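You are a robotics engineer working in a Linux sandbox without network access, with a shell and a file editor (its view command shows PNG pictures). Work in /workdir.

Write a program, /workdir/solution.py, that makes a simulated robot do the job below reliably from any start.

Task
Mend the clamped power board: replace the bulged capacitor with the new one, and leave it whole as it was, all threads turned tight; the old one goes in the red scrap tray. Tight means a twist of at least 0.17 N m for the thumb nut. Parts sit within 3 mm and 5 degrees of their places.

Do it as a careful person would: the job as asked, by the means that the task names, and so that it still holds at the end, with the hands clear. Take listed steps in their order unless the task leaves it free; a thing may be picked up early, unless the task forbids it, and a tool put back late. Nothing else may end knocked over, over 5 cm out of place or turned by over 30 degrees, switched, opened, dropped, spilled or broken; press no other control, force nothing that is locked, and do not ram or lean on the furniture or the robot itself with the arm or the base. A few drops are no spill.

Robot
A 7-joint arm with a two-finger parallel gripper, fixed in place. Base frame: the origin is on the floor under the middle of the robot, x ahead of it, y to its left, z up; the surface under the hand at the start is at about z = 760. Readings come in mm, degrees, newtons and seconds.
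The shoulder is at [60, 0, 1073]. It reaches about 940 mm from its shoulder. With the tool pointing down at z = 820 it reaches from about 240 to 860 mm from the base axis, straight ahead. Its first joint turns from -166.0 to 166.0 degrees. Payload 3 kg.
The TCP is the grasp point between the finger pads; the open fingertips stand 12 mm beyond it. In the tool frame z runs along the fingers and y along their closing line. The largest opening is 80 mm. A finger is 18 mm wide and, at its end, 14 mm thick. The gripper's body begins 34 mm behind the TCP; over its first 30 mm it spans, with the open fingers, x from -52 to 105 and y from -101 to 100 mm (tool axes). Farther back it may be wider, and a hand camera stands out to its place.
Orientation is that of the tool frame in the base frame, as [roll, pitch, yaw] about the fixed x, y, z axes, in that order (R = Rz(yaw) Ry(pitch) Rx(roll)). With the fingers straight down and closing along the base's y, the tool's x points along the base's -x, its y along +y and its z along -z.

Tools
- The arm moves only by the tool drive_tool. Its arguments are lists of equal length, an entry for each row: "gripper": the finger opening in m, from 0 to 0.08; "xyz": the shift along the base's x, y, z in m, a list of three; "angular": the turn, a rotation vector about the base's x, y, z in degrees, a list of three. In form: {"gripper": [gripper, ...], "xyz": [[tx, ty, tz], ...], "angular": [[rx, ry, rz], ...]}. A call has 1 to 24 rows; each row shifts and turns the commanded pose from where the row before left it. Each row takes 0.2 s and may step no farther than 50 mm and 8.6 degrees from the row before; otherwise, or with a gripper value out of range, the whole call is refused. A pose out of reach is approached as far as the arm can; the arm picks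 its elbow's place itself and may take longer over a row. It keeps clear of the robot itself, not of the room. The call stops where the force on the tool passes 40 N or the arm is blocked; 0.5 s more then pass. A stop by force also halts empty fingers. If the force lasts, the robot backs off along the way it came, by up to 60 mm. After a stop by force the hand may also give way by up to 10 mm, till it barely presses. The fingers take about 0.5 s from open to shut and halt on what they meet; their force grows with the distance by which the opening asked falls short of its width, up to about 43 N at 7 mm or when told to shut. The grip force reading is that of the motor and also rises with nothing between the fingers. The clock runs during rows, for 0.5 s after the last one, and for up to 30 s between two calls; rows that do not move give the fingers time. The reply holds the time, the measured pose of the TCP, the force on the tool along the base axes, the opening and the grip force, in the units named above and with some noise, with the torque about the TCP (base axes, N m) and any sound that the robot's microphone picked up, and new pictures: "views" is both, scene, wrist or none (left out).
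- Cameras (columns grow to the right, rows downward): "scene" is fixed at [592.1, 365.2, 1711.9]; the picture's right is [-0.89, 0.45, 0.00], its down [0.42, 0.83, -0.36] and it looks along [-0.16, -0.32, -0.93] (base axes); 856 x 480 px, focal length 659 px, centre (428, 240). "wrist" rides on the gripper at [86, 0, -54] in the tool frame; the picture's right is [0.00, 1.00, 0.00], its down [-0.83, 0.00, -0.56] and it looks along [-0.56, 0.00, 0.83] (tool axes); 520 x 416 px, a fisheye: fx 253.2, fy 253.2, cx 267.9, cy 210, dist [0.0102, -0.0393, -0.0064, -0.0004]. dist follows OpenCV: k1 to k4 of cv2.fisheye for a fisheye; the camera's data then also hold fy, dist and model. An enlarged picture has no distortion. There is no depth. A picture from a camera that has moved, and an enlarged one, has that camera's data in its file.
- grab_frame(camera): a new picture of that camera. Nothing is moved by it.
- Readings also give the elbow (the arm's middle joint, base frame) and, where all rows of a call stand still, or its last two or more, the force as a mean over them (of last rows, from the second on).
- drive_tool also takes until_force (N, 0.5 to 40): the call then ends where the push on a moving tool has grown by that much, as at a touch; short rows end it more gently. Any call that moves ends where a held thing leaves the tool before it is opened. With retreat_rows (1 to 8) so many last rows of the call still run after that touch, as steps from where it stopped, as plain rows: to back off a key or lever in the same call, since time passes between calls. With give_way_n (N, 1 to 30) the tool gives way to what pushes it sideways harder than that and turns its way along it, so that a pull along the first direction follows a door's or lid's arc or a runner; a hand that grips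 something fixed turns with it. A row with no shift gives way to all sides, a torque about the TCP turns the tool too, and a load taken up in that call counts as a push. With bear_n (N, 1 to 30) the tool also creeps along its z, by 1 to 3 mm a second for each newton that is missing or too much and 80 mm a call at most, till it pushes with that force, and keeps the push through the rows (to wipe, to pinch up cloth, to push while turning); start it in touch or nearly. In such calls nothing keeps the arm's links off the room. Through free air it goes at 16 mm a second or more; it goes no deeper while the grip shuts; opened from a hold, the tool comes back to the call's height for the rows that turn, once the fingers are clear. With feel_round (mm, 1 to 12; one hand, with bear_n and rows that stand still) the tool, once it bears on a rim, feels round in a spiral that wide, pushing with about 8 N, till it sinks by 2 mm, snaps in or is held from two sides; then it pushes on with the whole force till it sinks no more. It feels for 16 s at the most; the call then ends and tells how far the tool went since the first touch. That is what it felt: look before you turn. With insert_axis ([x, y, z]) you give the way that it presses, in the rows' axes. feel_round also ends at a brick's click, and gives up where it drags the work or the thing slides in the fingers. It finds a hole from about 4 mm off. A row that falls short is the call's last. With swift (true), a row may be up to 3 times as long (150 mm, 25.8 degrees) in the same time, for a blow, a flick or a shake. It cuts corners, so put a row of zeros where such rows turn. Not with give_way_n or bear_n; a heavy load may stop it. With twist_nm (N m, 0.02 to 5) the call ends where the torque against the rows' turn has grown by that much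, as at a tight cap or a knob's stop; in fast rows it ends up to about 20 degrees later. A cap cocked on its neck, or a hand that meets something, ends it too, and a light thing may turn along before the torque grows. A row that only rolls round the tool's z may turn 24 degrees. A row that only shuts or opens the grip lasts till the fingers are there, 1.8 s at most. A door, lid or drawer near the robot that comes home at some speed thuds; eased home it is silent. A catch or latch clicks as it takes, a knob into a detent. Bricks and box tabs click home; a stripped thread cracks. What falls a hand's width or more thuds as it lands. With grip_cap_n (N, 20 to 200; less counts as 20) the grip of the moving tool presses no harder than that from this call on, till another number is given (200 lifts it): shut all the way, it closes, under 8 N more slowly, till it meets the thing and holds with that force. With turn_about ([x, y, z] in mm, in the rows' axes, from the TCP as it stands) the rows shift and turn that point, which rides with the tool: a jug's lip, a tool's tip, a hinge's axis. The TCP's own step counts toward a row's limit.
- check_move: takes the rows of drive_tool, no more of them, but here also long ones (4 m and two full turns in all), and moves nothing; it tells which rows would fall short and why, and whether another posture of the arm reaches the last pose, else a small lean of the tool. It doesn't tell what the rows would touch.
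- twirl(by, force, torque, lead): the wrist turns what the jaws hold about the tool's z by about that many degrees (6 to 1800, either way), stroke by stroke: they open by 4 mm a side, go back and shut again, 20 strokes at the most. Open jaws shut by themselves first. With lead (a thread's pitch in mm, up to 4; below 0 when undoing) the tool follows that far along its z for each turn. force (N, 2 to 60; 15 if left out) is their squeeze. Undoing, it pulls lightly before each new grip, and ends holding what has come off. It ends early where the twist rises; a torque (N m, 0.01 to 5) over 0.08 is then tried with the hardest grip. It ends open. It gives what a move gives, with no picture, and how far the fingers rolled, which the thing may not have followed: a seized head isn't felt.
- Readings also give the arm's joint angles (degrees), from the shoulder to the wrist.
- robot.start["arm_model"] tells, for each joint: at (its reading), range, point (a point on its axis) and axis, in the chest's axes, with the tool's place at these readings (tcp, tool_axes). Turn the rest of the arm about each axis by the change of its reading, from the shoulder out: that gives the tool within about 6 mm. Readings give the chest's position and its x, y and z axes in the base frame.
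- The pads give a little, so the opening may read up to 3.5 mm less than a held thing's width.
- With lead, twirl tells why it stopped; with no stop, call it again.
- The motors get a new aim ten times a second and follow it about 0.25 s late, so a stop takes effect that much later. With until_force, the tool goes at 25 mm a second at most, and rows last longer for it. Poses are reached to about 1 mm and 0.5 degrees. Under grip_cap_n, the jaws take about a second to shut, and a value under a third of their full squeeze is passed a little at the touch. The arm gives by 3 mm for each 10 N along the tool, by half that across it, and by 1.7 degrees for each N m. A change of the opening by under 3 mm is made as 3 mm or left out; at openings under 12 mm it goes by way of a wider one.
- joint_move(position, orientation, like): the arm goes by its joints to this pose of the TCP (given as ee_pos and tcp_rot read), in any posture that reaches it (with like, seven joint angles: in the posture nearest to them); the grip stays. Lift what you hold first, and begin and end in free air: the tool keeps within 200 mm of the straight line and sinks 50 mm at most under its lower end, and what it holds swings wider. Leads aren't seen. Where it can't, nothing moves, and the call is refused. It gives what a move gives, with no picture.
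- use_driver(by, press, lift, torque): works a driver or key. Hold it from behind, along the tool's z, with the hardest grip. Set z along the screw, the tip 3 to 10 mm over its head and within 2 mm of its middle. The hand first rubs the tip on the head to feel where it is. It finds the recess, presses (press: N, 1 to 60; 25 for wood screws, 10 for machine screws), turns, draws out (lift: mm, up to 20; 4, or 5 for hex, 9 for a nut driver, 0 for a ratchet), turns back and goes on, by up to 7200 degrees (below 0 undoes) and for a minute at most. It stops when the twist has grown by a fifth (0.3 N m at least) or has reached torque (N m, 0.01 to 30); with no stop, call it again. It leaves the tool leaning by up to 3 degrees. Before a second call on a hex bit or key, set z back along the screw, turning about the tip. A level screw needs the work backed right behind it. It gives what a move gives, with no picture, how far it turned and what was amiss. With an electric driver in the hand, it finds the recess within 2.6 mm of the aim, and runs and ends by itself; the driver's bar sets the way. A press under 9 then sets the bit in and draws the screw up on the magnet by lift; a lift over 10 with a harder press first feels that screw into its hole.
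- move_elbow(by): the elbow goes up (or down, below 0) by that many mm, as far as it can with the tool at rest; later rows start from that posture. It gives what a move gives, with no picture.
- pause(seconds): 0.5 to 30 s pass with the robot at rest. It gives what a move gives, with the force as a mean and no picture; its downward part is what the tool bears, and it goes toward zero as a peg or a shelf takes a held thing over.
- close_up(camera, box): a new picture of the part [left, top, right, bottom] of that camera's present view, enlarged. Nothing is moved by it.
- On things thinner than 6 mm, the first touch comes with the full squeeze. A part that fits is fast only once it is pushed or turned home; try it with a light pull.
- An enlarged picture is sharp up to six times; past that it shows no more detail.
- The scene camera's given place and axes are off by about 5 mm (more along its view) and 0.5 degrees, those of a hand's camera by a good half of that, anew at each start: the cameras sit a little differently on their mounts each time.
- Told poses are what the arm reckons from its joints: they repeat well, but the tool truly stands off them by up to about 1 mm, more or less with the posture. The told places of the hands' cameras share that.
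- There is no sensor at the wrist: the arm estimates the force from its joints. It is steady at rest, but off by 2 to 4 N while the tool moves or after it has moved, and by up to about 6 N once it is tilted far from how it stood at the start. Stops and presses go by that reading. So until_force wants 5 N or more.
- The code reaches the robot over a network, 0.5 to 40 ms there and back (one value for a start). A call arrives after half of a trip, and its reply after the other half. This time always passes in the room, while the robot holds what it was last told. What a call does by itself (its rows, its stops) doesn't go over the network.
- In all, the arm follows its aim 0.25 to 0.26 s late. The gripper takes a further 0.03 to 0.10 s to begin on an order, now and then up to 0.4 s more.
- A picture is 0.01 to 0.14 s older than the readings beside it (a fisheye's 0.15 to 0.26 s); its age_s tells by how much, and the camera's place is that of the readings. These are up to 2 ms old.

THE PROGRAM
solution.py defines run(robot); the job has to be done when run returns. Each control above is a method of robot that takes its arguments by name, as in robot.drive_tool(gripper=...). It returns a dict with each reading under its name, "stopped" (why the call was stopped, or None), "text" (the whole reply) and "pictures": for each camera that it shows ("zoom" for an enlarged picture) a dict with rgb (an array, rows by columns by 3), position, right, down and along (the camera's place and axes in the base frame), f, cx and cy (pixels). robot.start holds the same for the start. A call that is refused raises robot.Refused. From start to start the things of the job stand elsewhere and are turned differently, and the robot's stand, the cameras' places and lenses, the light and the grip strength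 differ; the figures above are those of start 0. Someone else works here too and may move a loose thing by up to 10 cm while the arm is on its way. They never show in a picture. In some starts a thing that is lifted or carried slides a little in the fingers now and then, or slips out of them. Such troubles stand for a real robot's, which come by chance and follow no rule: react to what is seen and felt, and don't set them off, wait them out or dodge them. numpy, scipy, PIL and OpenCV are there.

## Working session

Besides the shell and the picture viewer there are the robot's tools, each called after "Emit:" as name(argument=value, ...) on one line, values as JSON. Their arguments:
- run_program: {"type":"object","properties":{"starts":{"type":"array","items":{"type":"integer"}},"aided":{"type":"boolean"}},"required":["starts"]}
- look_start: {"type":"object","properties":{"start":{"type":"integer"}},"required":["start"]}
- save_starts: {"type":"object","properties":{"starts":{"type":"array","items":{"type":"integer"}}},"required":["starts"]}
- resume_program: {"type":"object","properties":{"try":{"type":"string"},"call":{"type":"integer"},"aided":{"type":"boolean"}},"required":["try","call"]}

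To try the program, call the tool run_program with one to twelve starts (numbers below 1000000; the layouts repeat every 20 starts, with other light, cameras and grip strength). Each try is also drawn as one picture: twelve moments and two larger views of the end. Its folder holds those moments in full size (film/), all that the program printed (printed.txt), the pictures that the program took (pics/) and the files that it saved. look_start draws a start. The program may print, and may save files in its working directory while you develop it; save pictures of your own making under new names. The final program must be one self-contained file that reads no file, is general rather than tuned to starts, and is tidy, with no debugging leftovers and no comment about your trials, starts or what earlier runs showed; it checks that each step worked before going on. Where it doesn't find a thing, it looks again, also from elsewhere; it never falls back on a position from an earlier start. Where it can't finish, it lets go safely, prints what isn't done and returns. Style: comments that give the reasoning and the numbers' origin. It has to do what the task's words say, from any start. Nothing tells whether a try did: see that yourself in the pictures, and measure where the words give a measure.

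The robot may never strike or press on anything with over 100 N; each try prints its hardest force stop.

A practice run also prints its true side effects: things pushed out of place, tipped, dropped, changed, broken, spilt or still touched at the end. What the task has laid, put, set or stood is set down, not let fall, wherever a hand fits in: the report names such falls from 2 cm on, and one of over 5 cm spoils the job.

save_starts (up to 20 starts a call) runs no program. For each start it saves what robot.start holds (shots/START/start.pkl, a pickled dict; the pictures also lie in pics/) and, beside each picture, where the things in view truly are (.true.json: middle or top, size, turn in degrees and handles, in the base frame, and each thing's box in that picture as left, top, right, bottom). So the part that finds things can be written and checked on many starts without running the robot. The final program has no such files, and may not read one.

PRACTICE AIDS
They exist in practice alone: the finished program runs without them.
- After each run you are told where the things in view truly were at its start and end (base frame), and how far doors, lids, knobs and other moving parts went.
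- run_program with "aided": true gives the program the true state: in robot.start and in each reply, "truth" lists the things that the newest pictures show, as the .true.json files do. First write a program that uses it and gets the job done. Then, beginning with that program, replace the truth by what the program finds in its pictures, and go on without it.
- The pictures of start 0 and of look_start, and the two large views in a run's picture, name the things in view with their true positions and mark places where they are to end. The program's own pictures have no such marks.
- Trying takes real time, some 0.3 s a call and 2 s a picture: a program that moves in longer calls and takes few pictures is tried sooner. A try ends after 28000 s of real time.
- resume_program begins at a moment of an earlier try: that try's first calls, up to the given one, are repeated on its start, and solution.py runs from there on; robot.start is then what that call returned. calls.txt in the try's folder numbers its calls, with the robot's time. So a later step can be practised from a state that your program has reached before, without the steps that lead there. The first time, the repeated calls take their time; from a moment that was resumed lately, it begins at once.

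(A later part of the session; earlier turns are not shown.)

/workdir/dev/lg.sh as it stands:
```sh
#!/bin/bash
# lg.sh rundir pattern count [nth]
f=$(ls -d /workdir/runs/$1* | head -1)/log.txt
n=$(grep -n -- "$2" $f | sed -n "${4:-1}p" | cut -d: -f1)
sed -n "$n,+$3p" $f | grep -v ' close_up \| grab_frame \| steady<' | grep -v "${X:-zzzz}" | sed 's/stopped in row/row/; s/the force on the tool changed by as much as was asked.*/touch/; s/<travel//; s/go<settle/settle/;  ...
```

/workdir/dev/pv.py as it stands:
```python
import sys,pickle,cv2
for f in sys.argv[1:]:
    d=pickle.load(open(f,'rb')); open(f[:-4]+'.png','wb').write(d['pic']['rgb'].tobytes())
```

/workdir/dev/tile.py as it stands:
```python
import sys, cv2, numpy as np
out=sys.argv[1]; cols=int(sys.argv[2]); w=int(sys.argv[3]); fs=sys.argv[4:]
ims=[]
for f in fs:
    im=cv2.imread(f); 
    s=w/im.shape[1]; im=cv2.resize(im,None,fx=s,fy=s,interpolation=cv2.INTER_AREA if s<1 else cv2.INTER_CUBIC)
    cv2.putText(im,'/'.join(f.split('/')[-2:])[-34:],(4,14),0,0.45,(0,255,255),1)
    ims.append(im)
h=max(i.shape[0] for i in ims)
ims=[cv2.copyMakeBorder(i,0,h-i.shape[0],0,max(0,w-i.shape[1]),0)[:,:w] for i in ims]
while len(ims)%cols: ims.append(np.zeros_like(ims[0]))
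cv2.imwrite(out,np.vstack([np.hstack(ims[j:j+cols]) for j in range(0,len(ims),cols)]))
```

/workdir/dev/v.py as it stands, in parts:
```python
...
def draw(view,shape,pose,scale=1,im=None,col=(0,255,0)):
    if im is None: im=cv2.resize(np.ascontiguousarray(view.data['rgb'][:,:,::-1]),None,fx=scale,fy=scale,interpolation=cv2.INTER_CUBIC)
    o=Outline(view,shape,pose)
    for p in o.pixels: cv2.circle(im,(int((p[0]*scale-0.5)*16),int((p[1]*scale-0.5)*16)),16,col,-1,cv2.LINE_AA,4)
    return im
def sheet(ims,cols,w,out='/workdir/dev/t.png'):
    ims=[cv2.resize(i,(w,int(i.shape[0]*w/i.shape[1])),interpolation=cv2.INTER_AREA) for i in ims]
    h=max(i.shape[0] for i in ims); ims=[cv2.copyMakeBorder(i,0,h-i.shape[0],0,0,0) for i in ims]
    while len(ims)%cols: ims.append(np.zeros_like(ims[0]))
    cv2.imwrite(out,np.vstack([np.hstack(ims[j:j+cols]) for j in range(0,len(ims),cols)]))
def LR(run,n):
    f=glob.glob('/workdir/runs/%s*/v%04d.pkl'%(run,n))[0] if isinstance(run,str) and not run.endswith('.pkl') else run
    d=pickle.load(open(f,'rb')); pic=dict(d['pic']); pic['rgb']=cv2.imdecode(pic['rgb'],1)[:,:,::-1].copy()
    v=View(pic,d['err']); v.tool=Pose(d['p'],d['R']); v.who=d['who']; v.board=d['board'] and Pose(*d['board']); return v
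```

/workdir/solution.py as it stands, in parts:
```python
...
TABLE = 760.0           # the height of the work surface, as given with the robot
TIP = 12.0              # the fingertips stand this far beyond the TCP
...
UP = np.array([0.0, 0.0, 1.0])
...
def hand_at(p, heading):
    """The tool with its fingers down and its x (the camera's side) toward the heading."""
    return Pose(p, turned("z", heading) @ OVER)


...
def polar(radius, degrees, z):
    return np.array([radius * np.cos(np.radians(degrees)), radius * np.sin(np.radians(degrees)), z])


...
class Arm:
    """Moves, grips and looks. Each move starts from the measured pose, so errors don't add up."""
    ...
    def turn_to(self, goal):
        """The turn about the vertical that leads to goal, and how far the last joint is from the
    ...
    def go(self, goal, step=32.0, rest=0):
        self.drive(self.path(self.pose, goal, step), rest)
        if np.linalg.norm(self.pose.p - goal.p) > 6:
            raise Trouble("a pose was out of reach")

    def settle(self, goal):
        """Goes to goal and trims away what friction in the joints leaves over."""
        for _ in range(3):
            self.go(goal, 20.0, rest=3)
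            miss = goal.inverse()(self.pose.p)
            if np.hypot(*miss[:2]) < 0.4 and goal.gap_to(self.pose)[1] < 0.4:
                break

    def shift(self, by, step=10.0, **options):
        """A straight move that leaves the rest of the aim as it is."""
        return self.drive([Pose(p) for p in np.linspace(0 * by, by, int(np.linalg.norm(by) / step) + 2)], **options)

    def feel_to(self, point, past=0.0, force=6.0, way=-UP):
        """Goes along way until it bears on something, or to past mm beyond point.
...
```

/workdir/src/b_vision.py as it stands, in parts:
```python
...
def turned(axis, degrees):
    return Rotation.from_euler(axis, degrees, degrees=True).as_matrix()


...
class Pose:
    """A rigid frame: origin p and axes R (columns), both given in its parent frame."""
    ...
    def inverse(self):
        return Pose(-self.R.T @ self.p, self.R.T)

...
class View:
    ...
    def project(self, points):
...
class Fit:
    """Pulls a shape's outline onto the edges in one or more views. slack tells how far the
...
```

```bash
cd /workdir; X="TRUTH (thumb|spare)" W=260 dev/lg.sh 029_start6 "take bulged" 175 | grep -v "shift<\|go<" | cut -c1-250 | head -90
```

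```text
    >> take bulged capacitor fitting w25.0 tool [  0.   0. -10.] [0. 0. 0.] cpu 0.9
      TRUTH bulged capacit(-0 -0 121|0 t0)
      TRUTH bulged capacit(-225 20 170|-89 t1)
      TRUTH bulged capacit(-224 19 170|-89 t1)
      TRUTH bulged capacit(-224 22 121|0 t0)
175 t622 feel<set_down<scrap (-224.2 22.1 54.3|-0.6 r-0.5 p0.1) F [-0.4, 1.1, 0.0] w 24.2 39.1 q7 -99.6  
      TRUTH bulged capacit(-224 22 45|0 t0)
176 t625 feel<set_down<scrap (-224.4 21.9 34.2|-0.6 r-0.5 p0.1) F [-0.4, 0.2, -2.1] w 24.2 38.8 q7 -102.8  row 12: touch
      TRUTH bulged capacit(-224 22 25|0 t0)
177 t626 grip<release<set_down<scrap (-224.4 21.9 34.2|-0.6 r-0.5 p0.2) F [-0.4, 0.2, -1.9] w 28.3 0.0 q7 -102.9  
      TRUTH bulged capacit(-225 22 24|0 t3)
178 t628 grip<release<set_down<scrap (-224.4 21.9 34.2|-0.6 r-0.5 p0.2) F [-0.4, 0.2, -1.9] w 34.3 0.0 q7 -102.9  
      TRUTH bulged capacit(-224 19 24|0 t7)
      TRUTH bulged capacit(-224 -4 18|0 t84)
      TRUTH bulged capacit(-224 0 16|0 t90)
      TRUTH bulged capacit(-227 -0 16|0 t90)
      FIT  cap_shape [184] (-228.3 37.4 44.6|-0.2 r0.2 p-0.0) d [ 0.13  0.14 -0.07] hand [-14.7   -3.91 -67.88] 0.13 {'disc': 0.0, 'foot': 0.17, 'rim': 0.27, 'side': 0.06}
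      FIT  cap_shape [188, 192, 196] (-227.1 12.6 16.9|tilt 82 z->92.1 x->90.1) d [0.3  0.72 0.73] hand [-13.91 -16.87 -95.12] 0.48 {'foot': 0.46, 'rim': 0.45, 'side': 0.55}
    >> recognise bulged capacitor at (-224.4 21.8 41.2|-0.2 r0.0 p0.0) -> None cpu 10.2
199 t660 settle<places_to_search<find (-0.5 -14.9 279.6|-90.2 r-0.5 p0.2) F [-0.7, 1.7, 0.1] w 20.2 0.2 q7 -31.9  
200 t661 settle<places_to_search<find (0.0 -14.7 280.9|-90.2 r-0.1 p0.5) F [0.1, -1.0, 0.8] w 20.2 0.2 q7 -31.8  
    >> recognise bulged capacitor at (520.5 -115.7 41.2|45.0 r0.0 p0.0) -> None cpu 9.3
213 t701 feel<view_from<recognise<find (12.2 55.2 183.7|20.0 r0.3 p0.2) F [2.8, 1.1, -0.1] w 60.2 0.1 q7 -121.5  
214 t705 feel<view_from<recognise<find (11.5 54.9 113.9|20.0 r0.3 p0.2) F [-1.7, -0.7, 0.6] w 60.2 0.0 q7 -114.8  
220 t719 feel<view_from<recognise<find (12.1 55.1 184.3|-169.8 r0.1 p-0.2) F [1.4, 0.0, -0.9] w 60.2 0.0 q7 68.2  
221 t723 feel<view_from<recognise<find (12.1 54.9 113.9|-169.7 r0.1 p-0.2) F [-0.3, 2.6, -0.4] w 60.2 0.1 q7 84.2  
      FIT  cap_shape [209] (-31.2 -20.8 52.2|tilt 156 z->-9.4 x->165.1) d [-0.38 -0.14 -0.16] hand [ 55.85  66.49 -62.06] 0.53 {'foot': 0.33, 'rim': 0.61, 'side': 0.56}
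    >> recognise bulged capacitor at (-5.7 -2.8 71.2|45.0 r0.0 p0.0) -> (-31.2 -20.8 52.2|tilt 156 z->-9.4 x->165.1) cpu 10.4
    >> find bulged capacitor (-31.2 -20.8 52.2|tilt 156 z->-9.4 x->1.7) mid [-39.27 -19.44  71.01] cpu 30.7
      FIT  cap_shape [227] (-35.9 -22.5 51.9|tilt 156 z->-9.4 x->1.7) d [-1.54  0.58 -0.27] hand [ 10.53  -2.61 -63.68] 0.34 {'foot': 0.25, 'rim': 0.41, 'side': 0.31}
      FIT  cap_shape [227] (-35.9 -22.5 51.9|tilt 156 z->-9.4 x->1.7) d [-1.54  0.58 -0.27] hand [ 10.53  -2.61 -63.68] 0.34 {'foot': 0.25, 'rim': 0.41, 'side': 0.31}
!!! TROUBLE the bulged capacitor isn't where it was a moment ago
      FIT  cap_shape [231] (-40.9 -23.2 52.6|tilt 157 z->-9.5 x->1.7) d [ 0.25 -0.86  0.38] hand [  3.27  -1.6  -73.18] 0.35 {'foot': 0.21, 'rim': 0.3, 'side': 0.53}
      FIT  cap_shape [235, 239, 243] (-53.4 10.9 17.3|tilt 175 z->-70.0 x->-178.3) d [-0.36 -0.45  0.38] hand [ -1.52  -1.51 -94.25] 0.46 {'foot': 0.43, 'rim': 0.52, 'side': 0.41}
    >> recognise bulged capacitor at (-39.3 -19.4 71.2|1.7 r0.0 p0.0) -> None cpu 10.1
246 t765 settle<places_to_search<find (-0.2 -15.2 280.0|-90.0 r-0.1 p0.1) F [1.5, 1.4, -0.2] w 20.2 0.1 q7 10.9  
247 t766 settle<places_to_search<find (0.3 -15.0 280.6|-90.0 r-0.1 p0.1) F [0.5, 1.7, -0.2] w 20.2 0.0 q7 10.9  
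    >> recognise bulged capacitor at (523.3 -112.8 41.2|45.0 r0.0 p0.0) -> None cpu 9.5
      FIT  cap_shape [256, 260, 264] (-227.3 -19.1 15.2|tilt 88 z->-90.3 x->-83.1) d [-0.4  -2.26  3.86] hand [-13.26  11.75 -96.97] 0.45 {'disc': 0.69, 'foot': 0.38, 'rim': 0.35, 'side': 0.55}
    >> recognise bulged capacitor at (-212.1 -19.9 41.2|45.0 r0.0 p0.0) -> None cpu 10.8
268 t816 settle<places_to_search<find (-159.3 -14.5 280.2|-89.9 r-0.1 p0.2) F [-0.6, 0.7, -1.4] w 20.2 0.2 q7 31.0  
269 t817 settle<places_to_search<find (-160.0 -14.9 280.3|-89.9 r-0.1 p0.2) F [0.9, 0.5, -0.8] w 20.2 0.1 q7 31.1  
      FIT  cap_shape [274, 278, 282] (126.0 -45.6 54.3|tilt 90 z->89.5 x->-94.7) d [-0.1   0.58 -2.93] hand [-12.76 -16.45 -58.2 ] 0.28 {'foot': 0.12, 'rim': 0.33, 'side': 0.33}
    >> recognise bulged capacitor at (162.7 -86.2 41.2|45.0 r0.0 p0.0) -> None cpu 10.8
285 t846 settle<places_to_search<find (159.8 -14.9 280.1|-90.0 r-0.3 p-0.0) F [0.3, -2.4, 1.3] w 20.2 0.0 q7 -1.8  
286 t847 settle<places_to_search<find (159.3 -13.9 280.1|-90.0 r-0.3 p-0.0) F [-0.7, -0.8, 1.0] w 20.2 0.0 q7 -1.8  
287 t848 settle<places_to_search<find (158.7 -15.5 280.1|-90.0 r0.1 p0.3) F [2.8, 0.9, 1.8] w 20.2 0.1 q7 -1.4  
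296 t872 feel<view_from<recognise<find (-116.3 66.7 184.1|19.8 r0.0 p0.1) F [-1.0, 0.8, -1.0] w 60.2 0.0 q7 -67.2  
297 t876 feel<view_from<recognise<find (-115.8 66.6 113.4|19.8 r0.0 p0.1) F [1.0, 0.5, -0.1] w 60.2 0.1 q7 -63.5  
303 t887 feel<view_from<recognise<find (-116.2 66.3 184.6|99.6 r0.0 p-0.6) F [-0.8, -0.4, 3.2] w 60.2 0.0 q7 -140.3  
304 t889 feel<view_from<recognise<find (-117.7 66.8 179.7|99.6 r-0.1 p-2.1) F [-1.7, -5.5, 4.7] w 60.2 0.0 q7 -139.4  row 4: touch
!!! TROUBLE the hand met something on its way down
      FIT  cap_shape [292, 299] (-94.1 67.7 45.8|tilt 86 z->6.0 x->6.5) d [ 1.02 -0.02  1.02] hand [  -7.96  -23.13 -133.75] 0.42 {'disc': 0.14, 'foot': 0.46, 'rim': 0.66, 'side': 0.23}
    >> recognise bulged capacitor at (-142.9 29.6 71.2|45.0 r0.0 p0.0) -> None cpu 9.2
308 t897 settle<places_to_search<find (0.3 -15.3 279.8|-90.0 r0.0 p0.3) F [-0.1, 0.7, 0.9] w 20.2 0.0 q7 17.1  
317 t919 feel<view_from<recognise<find (-107.4 70.1 183.7|19.9 r-0.1 p-0.1) F [-0.5, 0.2, 0.5] w 60.2 0.1 q7 -68.7  
318 t923 feel<view_from<recognise<find (-107.5 70.5 113.2|19.9 r-0.1 p0.0) F [0.2, -0.6, 0.0] w 60.2 0.0 q7 -65.2  
324 t934 feel<view_from<recognise<find (-107.1 69.4 185.6|100.1 r0.1 p-1.7) F [-0.7, -1.0, 6.1] w 60.2 0.1 q7 -141.9  
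325 t935 feel<view_from<recognise<find (-107.4 69.2 182.1|100.1 r0.1 p-2.5) F [0.3, -3.3, -0.3] w 60.2 0.0 q7 -141.5  row 3: touch
326 t936 feel<view_from<recognise<find (-107.5 69.6 177.4|100.1 r0.0 p-3.6) F [0.0, 0.3, 0.4] w 60.2 0.0 q7 -141.0  row 4: touch
327 t938 feel<view_from<recognise<find (-107.9 69.9 176.8|99.9 r0.1 p-3.7) F [0.9, 1.2, -0.3] w 60.2 0.1 q7 -140.8  row 3: touch
!!! TROUBLE the hand met something on its way down
      FIT  cap_shape [313] (-102.2 -1.3 43.5|tilt 178 z->79.3 x->-135.0) d [ 0.15  0.07 -0.1 ] hand [ -79.52    6.45 -128.46] 0.57 {'foot': 0.33, 'rim': 0.43, 'side': 0.94}
    >> recognise bulged capacitor at (-110.3 19.7 71.2|45.0 r0.0 p0.0) -> (-102.2 -1.3 43.5|tilt 178 z->79.3 x->-135.0) cpu 7.9
    >> find bulged capacitor (-102.2 -1.3 43.5|tilt 178 z->79.3 x->-0.0) mid [-102.3    -1.95   63.94] cpu 61.1
331 t949 feel<take<scrap (-103.0 -3.0 184.9|0.3 r1.9 p-0.4) F [0.2, 0.2, -0.8] w 40.3 0.1 q7 -48.9  
332 t954 feel<take<scrap (-103.1 -2.8 103.4|0.3 r2.0 p-0.4) F [1.5, -0.4, -1.0] w 40.3 0.1 q7 -43.9  
      FIT  cap_shape [334] (-102.1 -5.3 43.3|tilt 178 z->79.9 x->-0.0) d [ 0.21 -1.43 -0.11] hand [  0.68  -4.67 -59.9 ] 0.26 {'foot': 0.04, 'rim': 0.39, 'side': 0.25}
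      FIT  cap_shape [334] (-102.1 -5.3 43.3|tilt 178 z->79.9 x->-0.0) d [ 0.21 -1.43 -0.11] hand [  0.68  -4.67 -59.9 ] 0.26 {'foot': 0.04, 'rim': 0.39, 'side': 0.25}
!!! TROUBLE the bulged capacitor isn't where it was a moment ago
```

```bash
cd /workdir; python dev/tile.py dev/t.png 4 400 runs/029_start6/f0188.jpg runs/029_start6/f0192.jpg runs/029_start6/f0196.jpg runs/029_start6/f0209.jpg runs/029_start6/f0256.jpg runs/029_start6/f0260.jpg runs/029_start6/f0264.jpg runs/029_start6/f0313.jpg
```

```text
(no output)
```

View /workdir/dev/t.png

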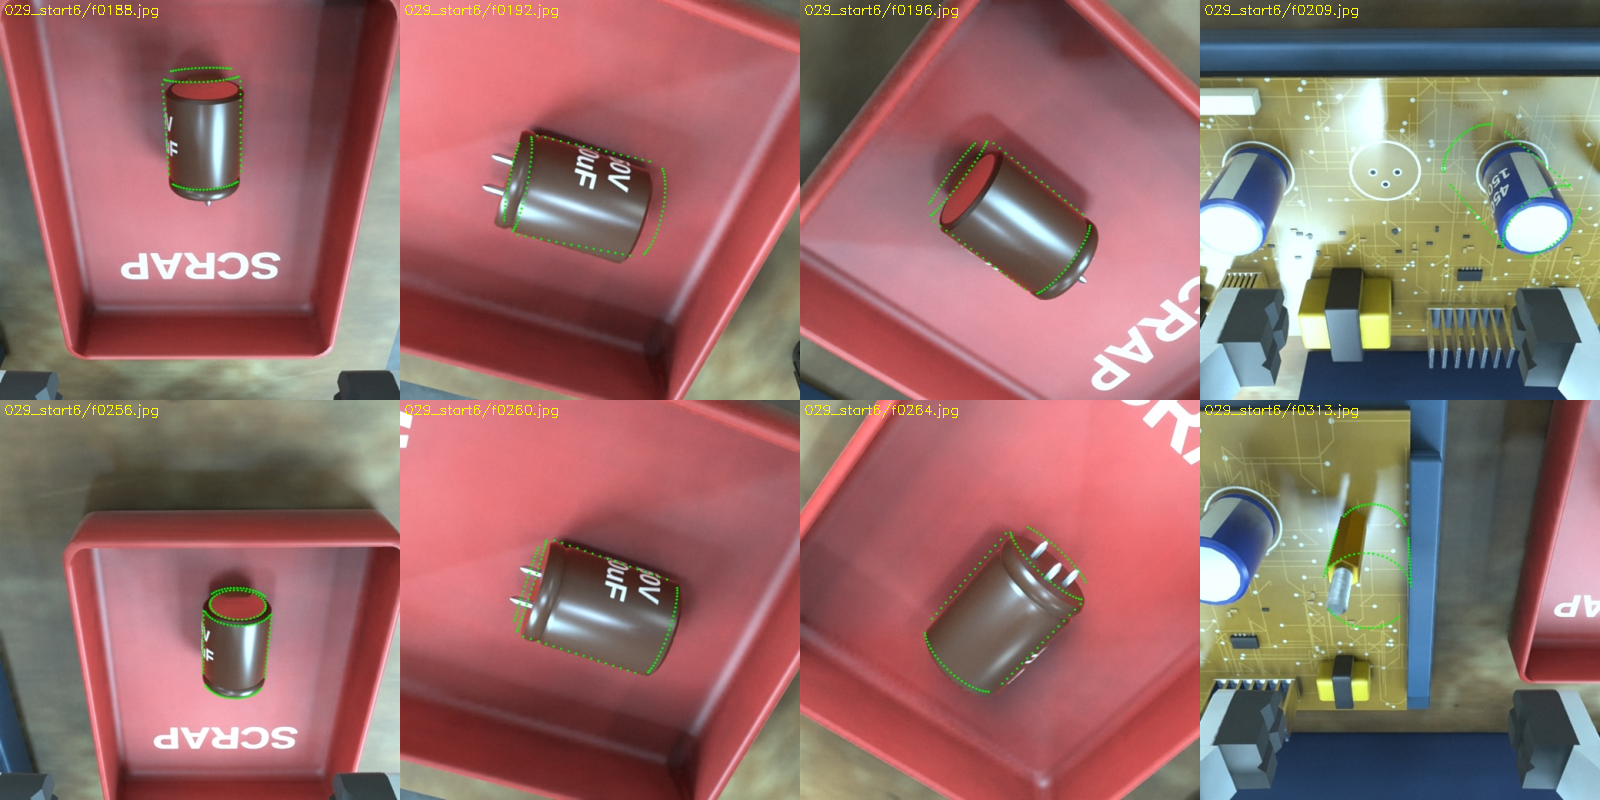

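```bash
cd /workdir; tail -qn1 runs/029*/log.txt; ls runs/029_start6 | grep -v "^v0\|^f0"; grep -n "remember" runs/029_start6/log.txt | head -12; sed -n 160,186p runs/029_start6/log.txt | cut -c1-220
```

```text
mount [-1.6   0.28  0.88  0.08  0.24 -0.05] board (array([ 409.98, -218.73,  760.09]), np.float64(-89.95673796935343)) spot (320.0 0.0 8.0|-90.0 r0.0 p0.0) cpu 163.662961647
mount [ 1.84  0.26 -2.31 -0.09 -0.08  0.2 ] board (array([ 409.84, -171.1 ,  759.98]), np.float64(-90.0065778922947)) spot (160.0 -105.0 8.0|0.0 r0.0 p0.0) cpu 277.140824376
mount [ 0.8   0.77 -3.65 -0.1  -0.23  0.2 ] board (array([409.4 , 239.92, 759.84]), np.float64(-45.03311219109008)) spot (200.0 125.0 8.0|-45.0 r0.0 p0.0) cpu 211.074382858
mount [ 0.46 -0.93  3.36  0.02 -0.36 -0.12] board (array([ 509.52, -170.51,  760.19]), np.float64(-89.94944246754906)) spot (-160.0 -105.0 8.0|0.0 r0.0 p0.0) cpu 100.283468283
calls.txt
film
film.png
log.txt
pics
printed.txt
solution.py
42:35 t35 go<travel<view_from<overview<remember<survey (-160.0 -14.9 280.6|-90.0 r-0.0 p0.1) F [0.1, -0.8, 0.3] w 19.7 0.0 q7 9.4  
43:36 t36 steady<look<overview<remember<survey (-159.8 -15.0 280.4|-90.0 r-0.1 p0.1) F [0.3, -0.4, -0.3] w 19.7 0.0 q7 9.3  
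44:37 grab_frame look<overview<remember<survey
45:39 t38 go<travel<view_from<overview<remember<survey (159.3 -14.6 279.9|-90.0 r-0.2 p0.0) F [-0.4, 0.3, 1.2] w 19.7 0.1 q7 -27.2  
46:40 t40 steady<look<overview<remember<survey (159.2 -14.6 279.9|-90.0 r-0.1 p0.1) F [-0.3, 0.2, 1.1] w 19.7 0.1 q7 -27.0  
47:41 grab_frame look<overview<remember<survey
48:43 t41 go<travel<view_from<overview<remember<survey (-0.5 -15.4 280.4|-90.1 r0.3 p0.1) F [1.9, -0.5, -1.8] w 19.7 0.0 q7 -8.1  
49:44 t42 steady<look<overview<remember<survey (0.1 -15.2 280.4|-90.1 r0.1 p0.1) F [1.8, 0.2, -1.4] w 19.7 0.0 q7 -8.3  
50:45 grab_frame look<overview<remember<survey
55:51 t49 go<travel<view_from<overview<remember (-0.3 -14.8 280.5|-90.0 r0.0 p-0.2) F [2.7, -0.6, 0.4] w 19.7 0.1 q7 -8.2  
56:52 t50 steady<look<overview<remember (-0.3 -14.7 280.1|-90.0 r0.0 p-0.3) F [2.9, -0.7, 0.5] w 19.7 0.0 q7 -8.2  
57:53 grab_frame look<overview<remember
      TRUTH hold-down bar(200 124 24|-45 t0)
134 t535 shift<feel_to<set_down<park<take_off (200.1 125.8 15.8|-45.0 r0.3 p-0.0) F [-0.5, 1.5, 1.2] w 12.0 38.9 q7 -55.4  stopped in row 12: the force on the tool changed by as much as was asked; the commanded pose now 
      TRUTH hold-down bar(200 126 5|-45 t0)
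135 t536 grip<release<set_down<park<take_off (199.6 124.6 16.0|-45.0 r0.3 p0.1) F [0.8, 0.4, 0.5] w 15.8 0.1 q7 -55.4  
      TRUTH hold-down bar(200 125 5|-45 t10)
136 t538 grip<release<set_down<park<take_off (199.6 124.6 16.0|-45.0 r0.3 p0.1) F [0.7, 0.4, 0.6] w 21.8 0.0 q7 -55.4  
137 t539 shift<release<set_down<park<take_off (199.3 123.8 45.3|-45.0 r0.3 p-0.0) F [0.6, 1.1, -1.2] w 21.8 0.0 q7 -56.6  
    >> park bar(200.2 125.7 9.3|-45.0 r0.4 p-0.1) cpu 2.2
139 t540 shift<travel<view_from<face<is_still_at<find (199.7 124.5 113.3|-45.0 r0.3 p0.1) F [-0.1, 0.4, 0.5] w 60.0 0.0 q7 -59.7  
140 t543 go<travel<view_from<face<is_still_at<find (200.9 125.4 112.4|-135.3 r-0.3 p0.2) F [0.1, 0.0, -0.5] w 60.0 0.1 q7 22.5  
141 t544 steady<look<is_still_at<find (200.8 125.4 112.2|-135.0 r-0.3 p0.2) F [-0.1, 0.0, -0.3] w 60.0 0.1 q7 22.3  
142 grab_frame look<is_still_at<find
      FIT  bar_shape [142] (198.6 123.2 9.5|-45.0 r0.5 p-0.2) d [-1.63 -0.24  0.16] hand [   3.49    0.58 -102.69] 0.64 {'end': 1.0, 'hole': 0.77, 'side': 0.57}
144 t545 go<travel<view_from<face<recognise<find (199.9 125.5 111.2|-135.0 r0.2 p0.0) F [0.8, -0.2, -1.5] w 60.0 0.0 q7 22.8  
145 t546 steady<look<recognise<find (199.8 125.6 111.4|-135.0 r0.2 p0.1) F [0.8, -0.5, -1.2] w 60.0 0.1 q7 22.8  
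146 grab_frame look<recognise<find
148 t579 go<travel<view_from<recognise<find (199.9 123.7 112.6|-25.1 r-0.1 p-0.3) F [1.9, 0.1, 1.1] w 60.0 0.1 q7 -78.2  
149 t580 steady<look<recognise<find (199.7 123.8 112.7|-25.1 r-0.1 p-0.2) F [1.8, -0.1, 1.8] w 60.0 0.1 q7 -78.2  
150 grab_frame look<recognise<find
152 t583 go<travel<view_from<recognise<find (200.0 123.2 113.0|54.9 r0.1 p-0.3) F [1.1, -0.6, -2.0] w 60.0 0.1 q7 -150.4  
153 t584 steady<look<recognise<find (200.0 123.8 112.9|55.0 r0.1 p-0.3) F [0.1, -0.3, 0.6] w 60.0 0.1 q7 -150.4  
154 grab_frame look<recognise<find
      FIT  bar_shape [146, 150, 154] (200.1 124.4 1.1|tilt 172 z->42.4 x->-45.0) d [ 0.55 -0.41 -0.62] hand [  -0.01    0.1  -111.82] 0.84 {'end': 1.0, 'hole': 0.98, 'side': 0.79}
    >> recognise bar at (200.2 125.7 8.2|-45.0 r0.0 p0.0) -> (200.1 124.4 1.1|tilt 172 z->42.4 x->-45.0) cpu 38.1
    >> find bar (199.2 123.6 9.0|-45.0 r8.2 p-0.4) mid [199.65 124.03   5.01] cpu 38.4
==== STEP bulged capacitor scrap after call 154
156 t590 go<travel<view_from<overview<remember (-0.1 -15.1 280.2|-90.3 r-0.3 p0.3) F [0.1, -0.5, -1.2] w 19.9 0.0 q7 -34.0  
```

```bash
cd /workdir; python dev/pv.py runs/029_start6/v0045.pkl runs/029_start6/v0146.pkl runs/029_start14/v0045.pkl; python dev/tile.py dev/t.png 3 520 runs/029_start6/v0045.png runs/029_start6/v0146.png runs/029_start14/v0045.png
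```

```text
(no output)
```

View /workdir/dev/t.png

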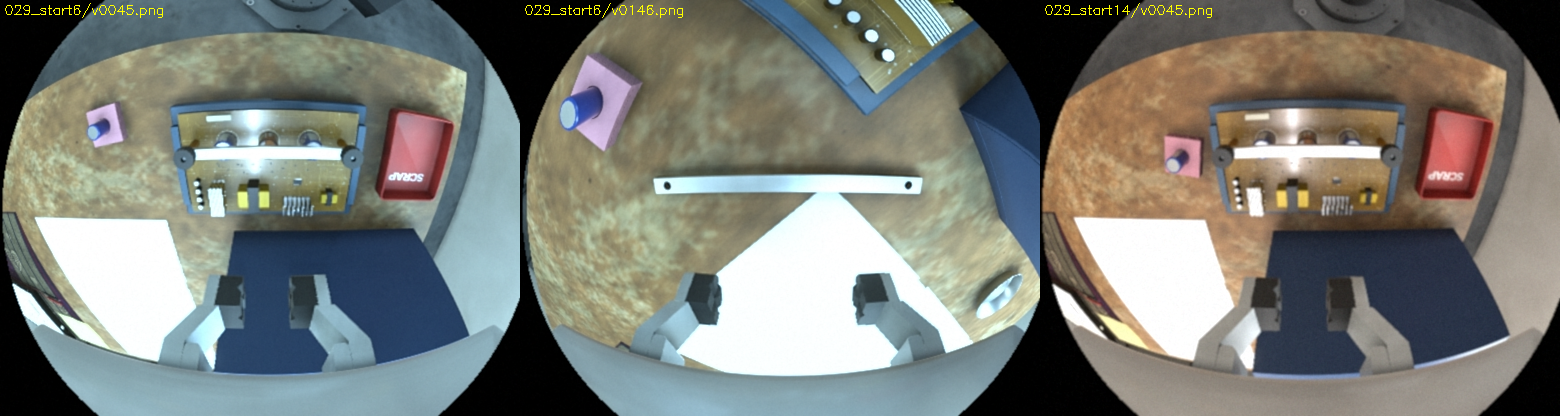

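```bash
cd /workdir; grep -n "FIT\|TRUTH hold" runs/029_start14/log.txt | awk -F: '$1>325 && $1<435' | cut -c1-230
```

```text
328:      TRUTH hold-down bar(219 -89 6|1 t90)
340:      FIT  bar_shape [276, 280, 284] (221.8 -84.0 12.8|tilt 60 z->90.7 x->2.5) d [3.05 2.84 0.1 ] hand [  5.46  -5.98 -99.76] 0.51 {'end': 0.45, 'hole': 0.04, 'side': 0.6}
346:      TRUTH hold-down bar(220 -99 6|1 t90)
359:      FIT  bar_shape [294, 298, 302] (240.4 -106.2 31.5|tilt 85 z->93.1 x->3.6) d [ 3.23  0.83 -4.57] hand [-43.89 -16.64 -80.07] 0.46 {'end': 0.0, 'hole': 0.16, 'side': 0.54}
375:      FIT  bar_shape [312, 316, 320] (219.7 -94.2 8.4|tilt 75 z->90.7 x->-179.4) d [ 0.91 -3.23 -4.79] hand [  -0.34   -6.22 -103.26] 0.57 {'end': 0.75, 'hole': 0.29, 'side': 0.57}
381:      TRUTH hold-down bar(220 -85 6|1 t90)
394:      FIT  bar_shape [330, 334, 338] (221.2 -88.1 9.4|tilt 120 z->-89.2 x->2.3) d [ 2.84 -0.97 -0.85] hand [  -1.55    0.81 -102.74] 0.48 {'end': 0.33, 'hole': 0.15, 'side': 0.55}
411:      FIT  bar_shape [348, 352, 357] (220.5 -79.2 9.5|tilt 60 z->90.7 x->-179.1) d [-0.44  0.49  0.77] hand [   2.04   -3.37 -103.02] 0.64 {'end': 0.55, 'hole': 0.34, 'side': 0.7}
418:      TRUTH hold-down bar(220 -94 6|1 t90)
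431:      FIT  bar_shape [368, 372, 376] (226.0 -99.2 13.1|tilt 114 z->-89.5 x->0.6) d [-0.4   0.13  0.78] hand [  0.17   4.02 -99.07] 0.57 {'end': 0.03, 'hole': 0.08, 'side': 0.7}
```

```bash
cd /workdir; cat > dev/t.py <<'E'
exec(open('/workdir/dev/v.py').read())
ims=[]
for n in (276,280,284):
    v=LR('029_start14',n); b=v.board
    pose=b*Pose((219,-89,6.5),turned('z',1)@turned('x',-90))*Pose((0,0,4))
    a=cv2.resize(np.ascontiguousarray(v.data['rgb'][:,:,::-1]),None,fx=3,fy=3,interpolation=cv2.INTER_CUBIC)
    im=draw(v,bar_shape,pose,3)
    c=(v.project(pose.p)*3).astype(int)
    x0=np.clip(c[0]-450,0,1560-900); y0=np.clip(c[1]-300,0,1248-600)
    ims+= [a[y0:y0+600,x0:x0+900],im[y0:y0+600,x0:x0+900]]
    f=Fit([v],bar_shape,pose,(3,3,3,1,1,3)); print(f.share,f.shares,(b.inverse()*f.pose).p)
sheet(ims,2,800)
E
python dev/t.py
```

```text
0.5104895104895105 {np.str_('hole'): np.float64(0.23214285714285715), np.str_('end'): np.float64(0.1), np.str_('side'): np.float64(0.6238095238095238)} [217.03 -83.75   6.34]
0.7130434782608696 {np.str_('end'): np.float64(1.0), np.str_('side'): np.float64(0.6857142857142857)} [219.75 -83.6    6.29]
0.7782608695652173 {np.str_('end'): np.float64(1.0), np.str_('side'): np.float64(0.7571428571428571)} [220.19 -85.57   5.07]
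```

View /workdir/dev/t.png

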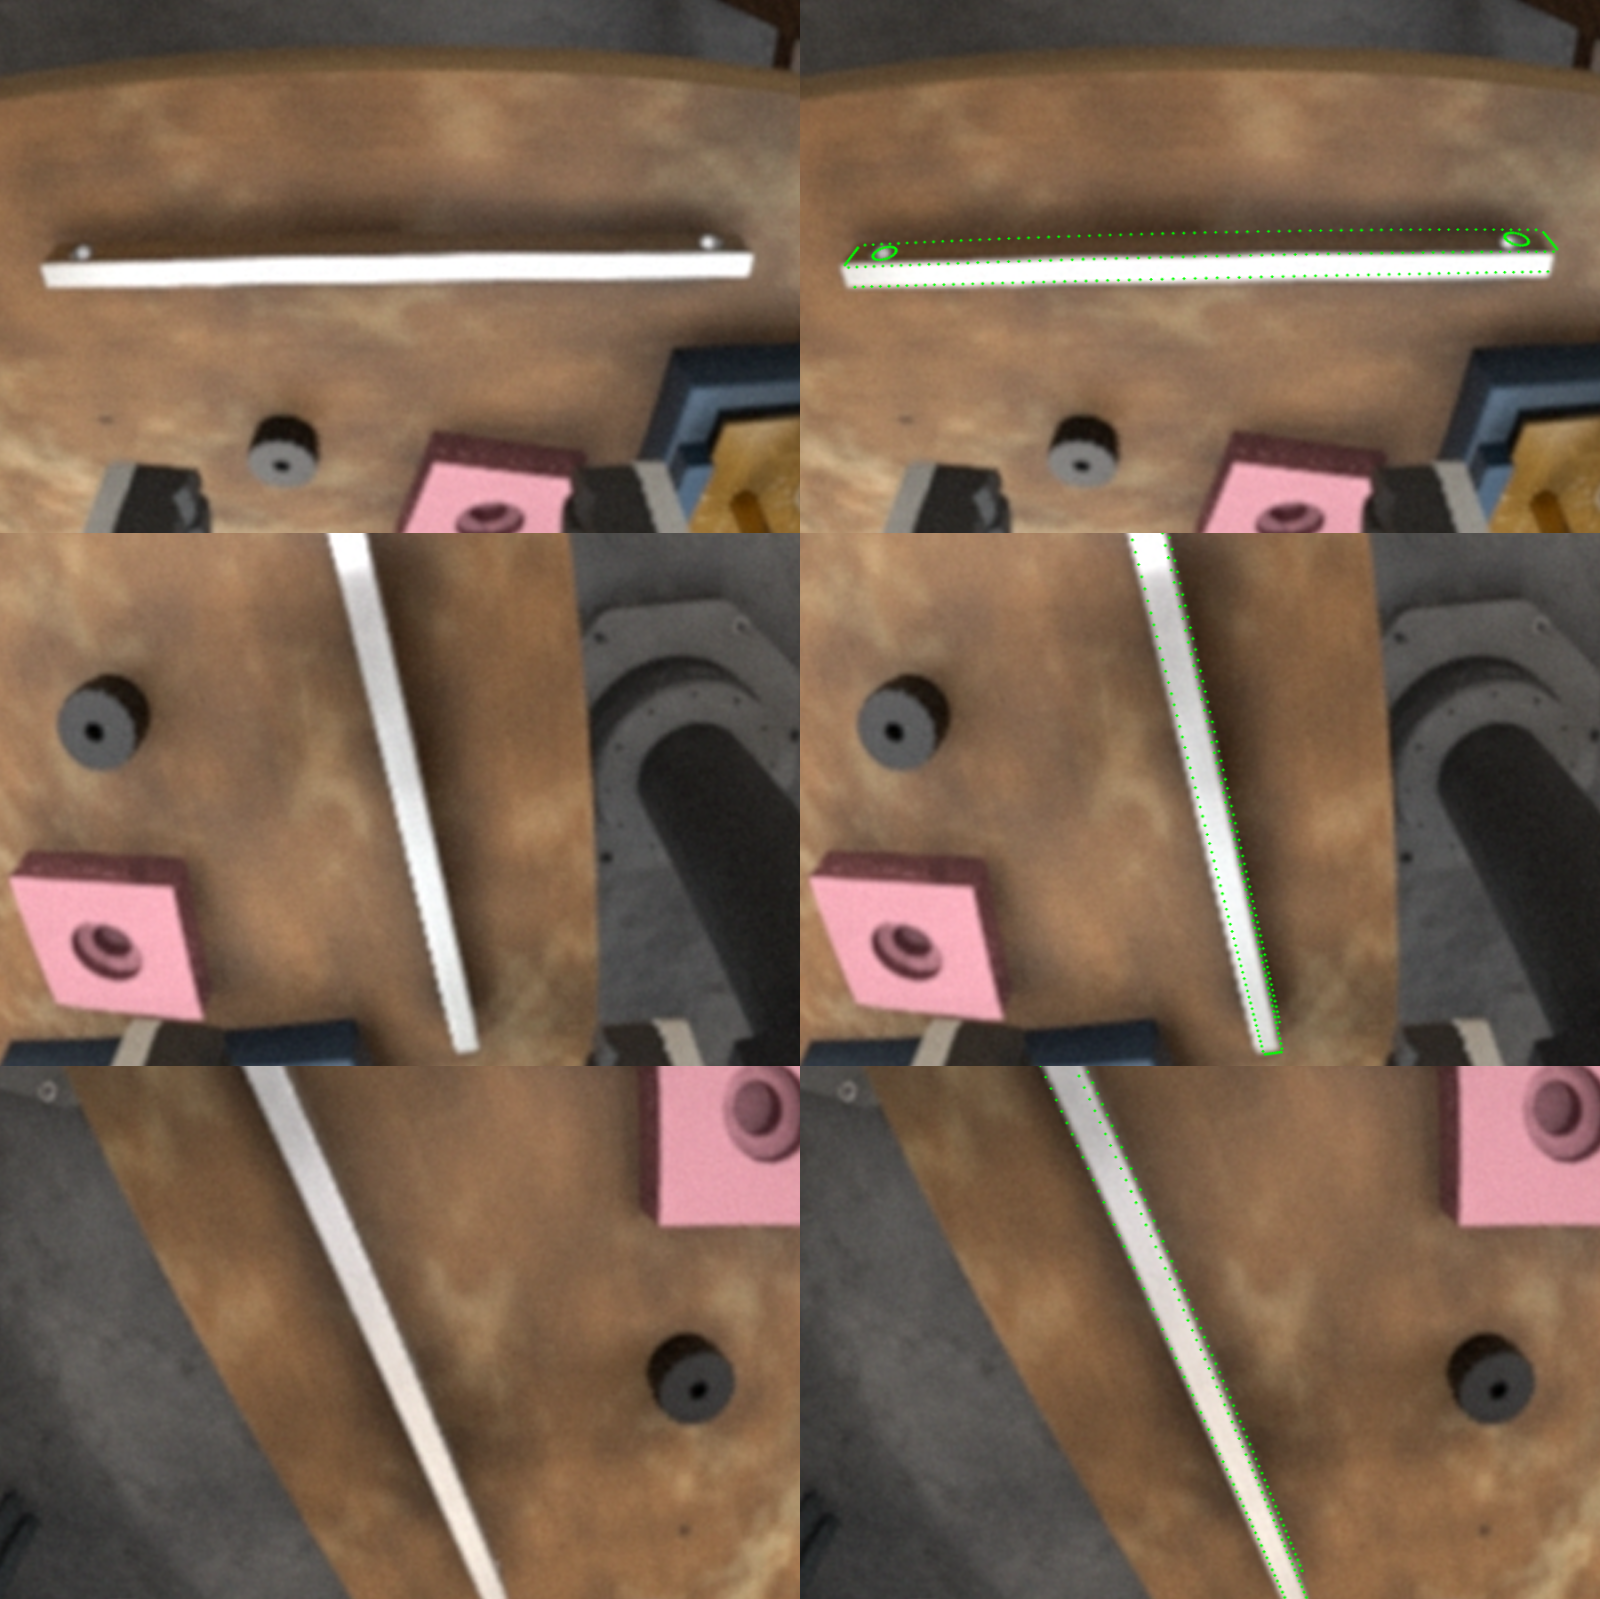

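```bash
cd /workdir; sed -n 322,346p runs/029_start14/log.txt | cut -c1-200; sed -n 262,292p runs/029_start14/calls.txt | cut -c1-120; ls dev/*.py; cat dev/e11.py
```

```text
267 t705 shift<feel_to<take<fetch<lay_bar (220.8 -98.7 13.9|-179.9 r-0.2 p-0.3) F [-1.0, 2.0, 0.5] w 22.2 0.0 q7 6.3  
268 t706 grip<lift<take<fetch<lay_bar (220.8 -98.7 13.9|-179.9 r-0.2 p-0.3) F [-0.4, 2.6, 1.1] w 12.2 38.5 q7 6.3  
269 t708 shift<lift<take<fetch<lay_bar (221.0 -98.6 37.2|-179.9 r-0.2 p-0.3) F [-0.9, 0.3, -2.4] w 12.2 38.4 q7 9.5  
      TRUTH hold-down bar(220 -98 27|0 t0)
    >> take bar fitting w13.0 tool [0.  0.  6.5] [  0.   0. 180.] cpu 3.1
271 t710 shift<travel<lay_bar (221.4 -99.4 101.2|-180.0 r-0.3 p-0.2) F [0.0, 1.9, 0.0] w 0.0 27.7 q7 20.3  stopped in row 4: the held thing left the tool; the commanded pose is now the measured one
      TRUTH hold-down bar(219 -89 6|1 t90)
!!! TROUBLE the bar slipped out of the fingers
273 t710 shift<travel<view_from<face<recognise<find (221.0 -99.4 112.7|-180.0 r-0.2 p-0.2) F [-0.7, 3.4, -2.2] w 60.0 0.0 q7 22.7  
274 t713 go<travel<view_from<face<recognise<find (221.2 -99.9 110.7|-90.0 r-0.1 p-0.2) F [1.6, 1.5, 0.5] w 60.0 0.1 q7 -63.7  
275 t714 steady<look<recognise<find (221.1 -99.8 110.6|-90.2 r-0.1 p-0.2) F [1.4, 1.7, 0.3] w 60.0 0.0 q7 -63.4  
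276 grab_frame look<recognise<find
278 t747 go<travel<view_from<recognise<find (224.6 -90.4 112.1|-10.1 r-0.1 p0.1) F [-0.6, 0.8, 0.4] w 60.0 0.2 q7 -141.1  
279 t748 steady<look<recognise<find (224.5 -90.2 112.3|-10.4 r-0.1 p0.1) F [-0.6, 0.5, 0.3] w 60.0 0.0 q7 -140.8  
280 grab_frame look<recognise<find
282 t754 go<travel<view_from<recognise<find (225.0 -90.8 112.6|159.7 r0.2 p0.1) F [2.0, 0.6, -0.2] w 60.0 0.2 q7 41.9  
283 t754 steady<look<recognise<find (224.9 -90.9 112.6|160.0 r0.3 p0.1) F [2.1, 0.2, -0.4] w 60.0 0.1 q7 41.6  
284 grab_frame look<recognise<find
      FIT  bar_shape [276, 280, 284] (221.8 -84.0 12.8|tilt 60 z->90.7 x->2.5) d [3.05 2.84 0.1 ] hand [  5.46  -5.98 -99.76] 0.51 {'end': 0.45, 'hole': 0.04, 'side': 0.6}
    >> recognise bar at (221.5 -99.4 8.0|-0.1 r0.0 p0.0) -> (221.8 -84.0 12.8|tilt 60 z->90.7 x->2.5) cpu 36.3
    >> find bar (221.8 -84.0 12.8|tilt 60 z->90.7 x->2.5) mid [221.84 -87.46  10.84] cpu 36.3
286 t758 go<travel<tip_over<fetch<lay_bar (221.4 -64.2 111.3|-179.2 r-0.0 p-0.0) F [-0.7, 1.8, -0.2] w 0.0 27.2 q7 23.4  
287 t763 shift<feel_to<travel<tip_over<fetch<lay_bar (221.3 -64.5 21.9|-179.4 r-0.0 p-0.0) F [-0.5, 1.7, 2.8] w 0.0 27.3 q7 11.2  
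288 t765 shift<tip_over<fetch<lay_bar (221.5 -81.9 22.0|-179.4 r-0.1 p0.0) F [-0.9, 3.1, 0.3] w 0.0 27.4 q7 9.0  
      TRUTH hold-down bar(220 -99 6|1 t90)
262 697.5 s close_up
263 697.6 s close_up
264 699.0 s drive_tool
265 700.4 s drive_tool
266 701.7 s drive_tool
267 705.0 s drive_tool
268 706.4 s drive_tool
269 708.5 s drive_tool
270 708.6 s check_move
271 709.6 s drive_tool
272 709.8 s check_move
273 710.5 s drive_tool
274 713.4 s drive_tool
275 714.4 s drive_tool
276 714.4 s grab_frame
277 744.4 s check_move
278 747.1 s drive_tool
279 748.0 s drive_tool
280 748.1 s grab_frame
281 748.2 s check_move
282 753.6 s drive_tool
283 754.5 s drive_tool
284 754.5 s grab_frame
285 756.4 s check_move
286 757.5 s drive_tool
287 762.7 s drive_tool
288 765.2 s drive_tool
289 766.5 s drive_tool
290 766.6 s check_move
291 767.8 s drive_tool
292 770.7 s drive_tool
dev/e1.py
dev/e10.py
dev/e11.py
dev/e2.py
dev/e3.py
dev/e4.py
dev/e5.py
dev/e6.py
dev/e7.py
dev/e8.py
dev/e9.py
dev/harness.py
dev/lib0.py
dev/meas.py
dev/mont.py
dev/ortho.py
dev/pv.py
dev/sol_018.py
dev/t.py
dev/t1.py
dev/t10.py
dev/t11.py
dev/t12.py
dev/t13.py
dev/t14.py
dev/t15.py
dev/t2.py
dev/t20.py
dev/t3.py
dev/t4.py
dev/t5.py
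dev/t6.py
dev/t7.py
dev/t8.py
dev/t9.py
dev/tab.py
dev/tile.py
dev/v.py
def nut(eye,rh=3.19,rt=11.9,rb=11.9,h=14):
    b=bearing(eye)
    return [arc('hole',rh,(0,0,0),1,n=32),arc('far',rt,(0,0,0),0,b+180,75,30),arc('near',rt,(0,0,0),0,b,75,24),arc('foot',rb,(0,0,-h),0,b,50,24)]
def run(robot):
    np.set_printoptions(suppress=True,precision=2,linewidth=200)
    a=Arm(robot); a.note=lambda r,tag='': (setattr(a,'last',r),r)[1]
    log=open('log.txt','w')
    T=robot.start['truth']
    bar=[t for t in T if t['name']=='hold-down bar'][0]; c=np.array(bar['centre']); th=bar['yaw']
    B=upright(c*[1,1,0],th); ref=robot.start['pictures']['wrist']
    mount=Pose(a.p,a.R).inverse()*View(ref).told
    def look(tag):
        v=View(ref); v.camera=Pose(a.p,a.R)*mount; u=v.project(B([94,0,843]))
        r=robot.close_up(camera='wrist',box=[int(u[0]-48),int(u[1]-48),int(u[0]+48),int(u[1]+48)])
        v=View(r['pictures']['zoom']); p,s=best_shift(v,nut,upright(B([94,0,848])),8); f=Fit([v],nut,p,[5,5,5,0,0,0])
        tool=v.told*mount.inverse()
        print(tag,'t',r.get('time'),'age',v.data['age_s'],'nut',B.inverse()(f.pose.p),'tool',B.inverse()(tool.p),Rotation.from_matrix(a.cR.T@tool.R).as_rotvec(degrees=True),a.last['joint angles'],file=log)
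    a.go(B([0,-30,1060]),tool_R(th-90)); a.go(B([0,0,880]))
    for fr in ((0,0,880),(180,0,880),(94,0,950),(94,-80,880)):
        a.go(B(fr)); a.go(B([94,0,880])); look(str(fr))
        for k in range(3): a.go(hold=0,rows=1); look('   ')
    for h in (0,-90,-180,-90):
        a.go(R=tool_R(th+h)); look('h%d'%h); a.go(rows=3); look('   ')
```

```bash
cd /workdir; rm -f dev/e[0-9]*.py dev/t[0-9]*.py dev/m?.png; cat > dev/x_tip.py <<'E'

def run(robot):
    np.set_printoptions(suppress=True, precision=2, linewidth=200)
    a = Arm.__new__(Arm); a.robot, a.reply, a.held, a.opening, a.still = robot, robot.start, None, 0.0, True
    a.first_axis, a.mid_roll = np.array([0, 0, 1073.]), -45.0
    def bar():
        T = robot.grab_frame(camera='wrist').get('truth') or []
        t = [t for t in T if t['name'] == 'hold-down bar'][0]; print('   ', t['centre'], t['yaw'], t['tilt']); return t
    t = bar()
    for z0, slope, side in ((7.0, 0.45, -1), (7.0, 0.8, 1), (9, 0.3, -1)):
        c = np.array(t['centre']); way = t['yaw'] + 90 * side
        start = np.array([*c[:2], TABLE + z0 + TIP]) - polar(4 + 14 + 2, way, 0)
        h = min((way + 90, way - 90), key=lambda h: a.turn_to(hand_at(start, h))[1])
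        a.go(hand_at(start + UP * 60, h)); a.settle(hand_at(start, h))
        print('try', z0, slope, a.pose.p)
        for k in range(5):
            a.shift(polar(3.5, way, 3.5 * slope), 2.0); print(a.pose.p - start, a.reply['wrist_force']); t = bar()
        a.shift(UP * 40); t = bar()
        if t['tilt'] < 10 or t['tilt'] > 170: break
E
cat src/[a-f]_*.py dev/x_tip.py > solution.py
```

```text
(no output)
```

Emit:
resume_program(try="029_start14", call=284, aided=true)

```text
start 14: the program ran to its end; ended at 788 s after 47 calls; force stops 0; side effects: none; picture: runs/030_start14/film.png
truly, at the start (base frame, mm): hold-down bar middle [410.0, -170.0, 830.0], turned -90.0 degrees; new capacitor middle [432.0, -356.0, 785.0], turned -103.0 degrees; thumb nut middle [410.0, -76.0, 841.0], turned -90.0 degrees; thumb nut middle [410.0, -264.0, 841.0], turned -90.0 degrees; bulged capacitor middle [410.0, -170.0, 806.0], turned -90.0 degrees; scrap top [430.0, 55.0, 764.0], turned -90.0 degrees; capacitor holder middle [432.0, -356.0, 768.0], turned -103.0 degrees
truly, at the end (base frame, mm): hold-down bar middle [308.0, -391.0, 766.0], turned -89.0 degrees; new capacitor middle [410.0, -170.0, 806.0], turned -90.0 degrees; thumb nut middle [320.0, -177.0, 767.0], turned -119.0 degrees; thumb nut middle [401.0, -431.0, 767.0], turned -2.0 degrees; bulged capacitor middle [411.0, 52.0, 776.0], turned -90.0 degrees; scrap top [430.0, 55.0, 764.0], turned -90.0 degrees; capacitor holder middle [433.0, -356.0, 768.0], turned -103.0 degrees
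    [321.0, -390.0, 766.0] -89.0 90
try 7.0 0.45 [ 341.1 -390.6  779.1]
[-3.6  -0.55  1.1 ] [1.1, 2.4, -0.1]
    [321.0, -390.0, 766.0] -89.0 90
[-6.4  -0.45  2.9 ] [0.8, 1.3, 0.3]
    [318.0, -390.0, 766.0] -89.0 90
[-10.7   -1.05   4.3 ] [0.4, 1.8, -1.2]
    [314.0, -391.0, 766.0] -89.0 90
[-13.9   -0.75   5.6 ] [0.9, 1.1, 0.5]
    [311.0, -391.0, 766.0] -89.0 90
[-17.4   -0.55   7.6 ] [0.7, 2.1, 0.6]
    [310.0, -391.0, 766.0] -89.0 90
    [310.0, -391.0, 766.0] -89.0 90
try 7.0 0.8 [ 290.1 -391.4  778.7]
[ 3.7  -0.05  2.2 ] [-1.3, 0.6, 0.9]
    [312.0, -391.0, 766.0] -89.0 90
[7.3  0.05 4.6 ] [-0.7, 1.9, 0.4]
    [315.0, -391.0, 766.0] -89.0 90
[11.3   0.15  7.5 ] [0.2, 0.7, -0.3]
    [318.0, -391.0, 766.0] -89.0 90
[14.7  -0.15 10.3 ] [0.1, 1.1, -0.8]
    [318.0, -391.0, 766.0] -89.0 90
[18.4   0.25 13.6 ] [0.9, 4.1, -1.5]
    [318.0, -391.0, 766.0] -89.0 90
    [318.0, -391.0, 766.0] -89.0 90
try 9 0.3 [ 338.1 -391.   781. ]
[-2.9  -0.55  1.8 ] [0.5, 2.9, 1.1]
    [318.0, -391.0, 766.0] -89.0 90
[-6.8  -1.05  2.5 ] [2.2, 1.6, 1.4]
    [315.0, -391.0, 766.0] -89.0 90
[-9.7  -0.55  3.3 ] [1.4, 1.7, 0.0]
    [312.0, -391.0, 766.0] -89.0 90
[-13.3   -0.35   4.3 ] [0.5, 2.6, 0.8]
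    [308.0, -391.0, 766.0] -89.0 90
[-16.4   -0.15   5.5 ] [0.5, 1.4, 0.6]
    [308.0, -391.0, 766.0] -89.0 90
    [308.0, -391.0, 766.0] -89.0 90
```

```bash
cd /workdir; cat > dev/x_tip.py <<'E'

def run(robot):
    np.set_printoptions(suppress=True, precision=2, linewidth=200)
    a = Arm.__new__(Arm); a.robot, a.reply, a.held, a.opening, a.still = robot, robot.start, None, 0.0, True
    a.first_axis, a.mid_roll = np.array([0, 0, 1073.]), -45.0
    def bar():
        T = robot.grab_frame(camera='wrist').get('truth') or []
        t = [t for t in T if t['name'] == 'hold-down bar'][0]; print('   ', t['centre'], t['yaw'], t['tilt']); return t
    t = bar()
    for lap, side in ((4.0, -1), (3.0, 1), (2.0, -1)):
        c = np.array(t['centre']); way = t['yaw'] + 90 * side
        start = np.array([*c[:2], TABLE + 13 + TIP]) + polar(4 - lap + 9, way, 0)
        h = min((way, way + 180), key=lambda h: a.turn_to(hand_at(start, h))[1])
        a.go(hand_at(start + UP * 60, h)); a.settle(hand_at(start + UP * 4, h))
        print('try', lap, a.feel_to(start, past=4, force=5), a.pose.p - start, a.reply['wrist_force'])
        t = bar()
        for k in range(4):
            a.shift(polar(2.5, way, -0.2 * k), 1.0); print(a.pose.p - start, a.reply['wrist_force']); t = bar()
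        a.shift(UP * 40); t = bar()
        if t['tilt'] < 10 or t['tilt'] > 170: break
E
cat src/[a-f]_*.py dev/x_tip.py > solution.py
```

```text
(no output)
```

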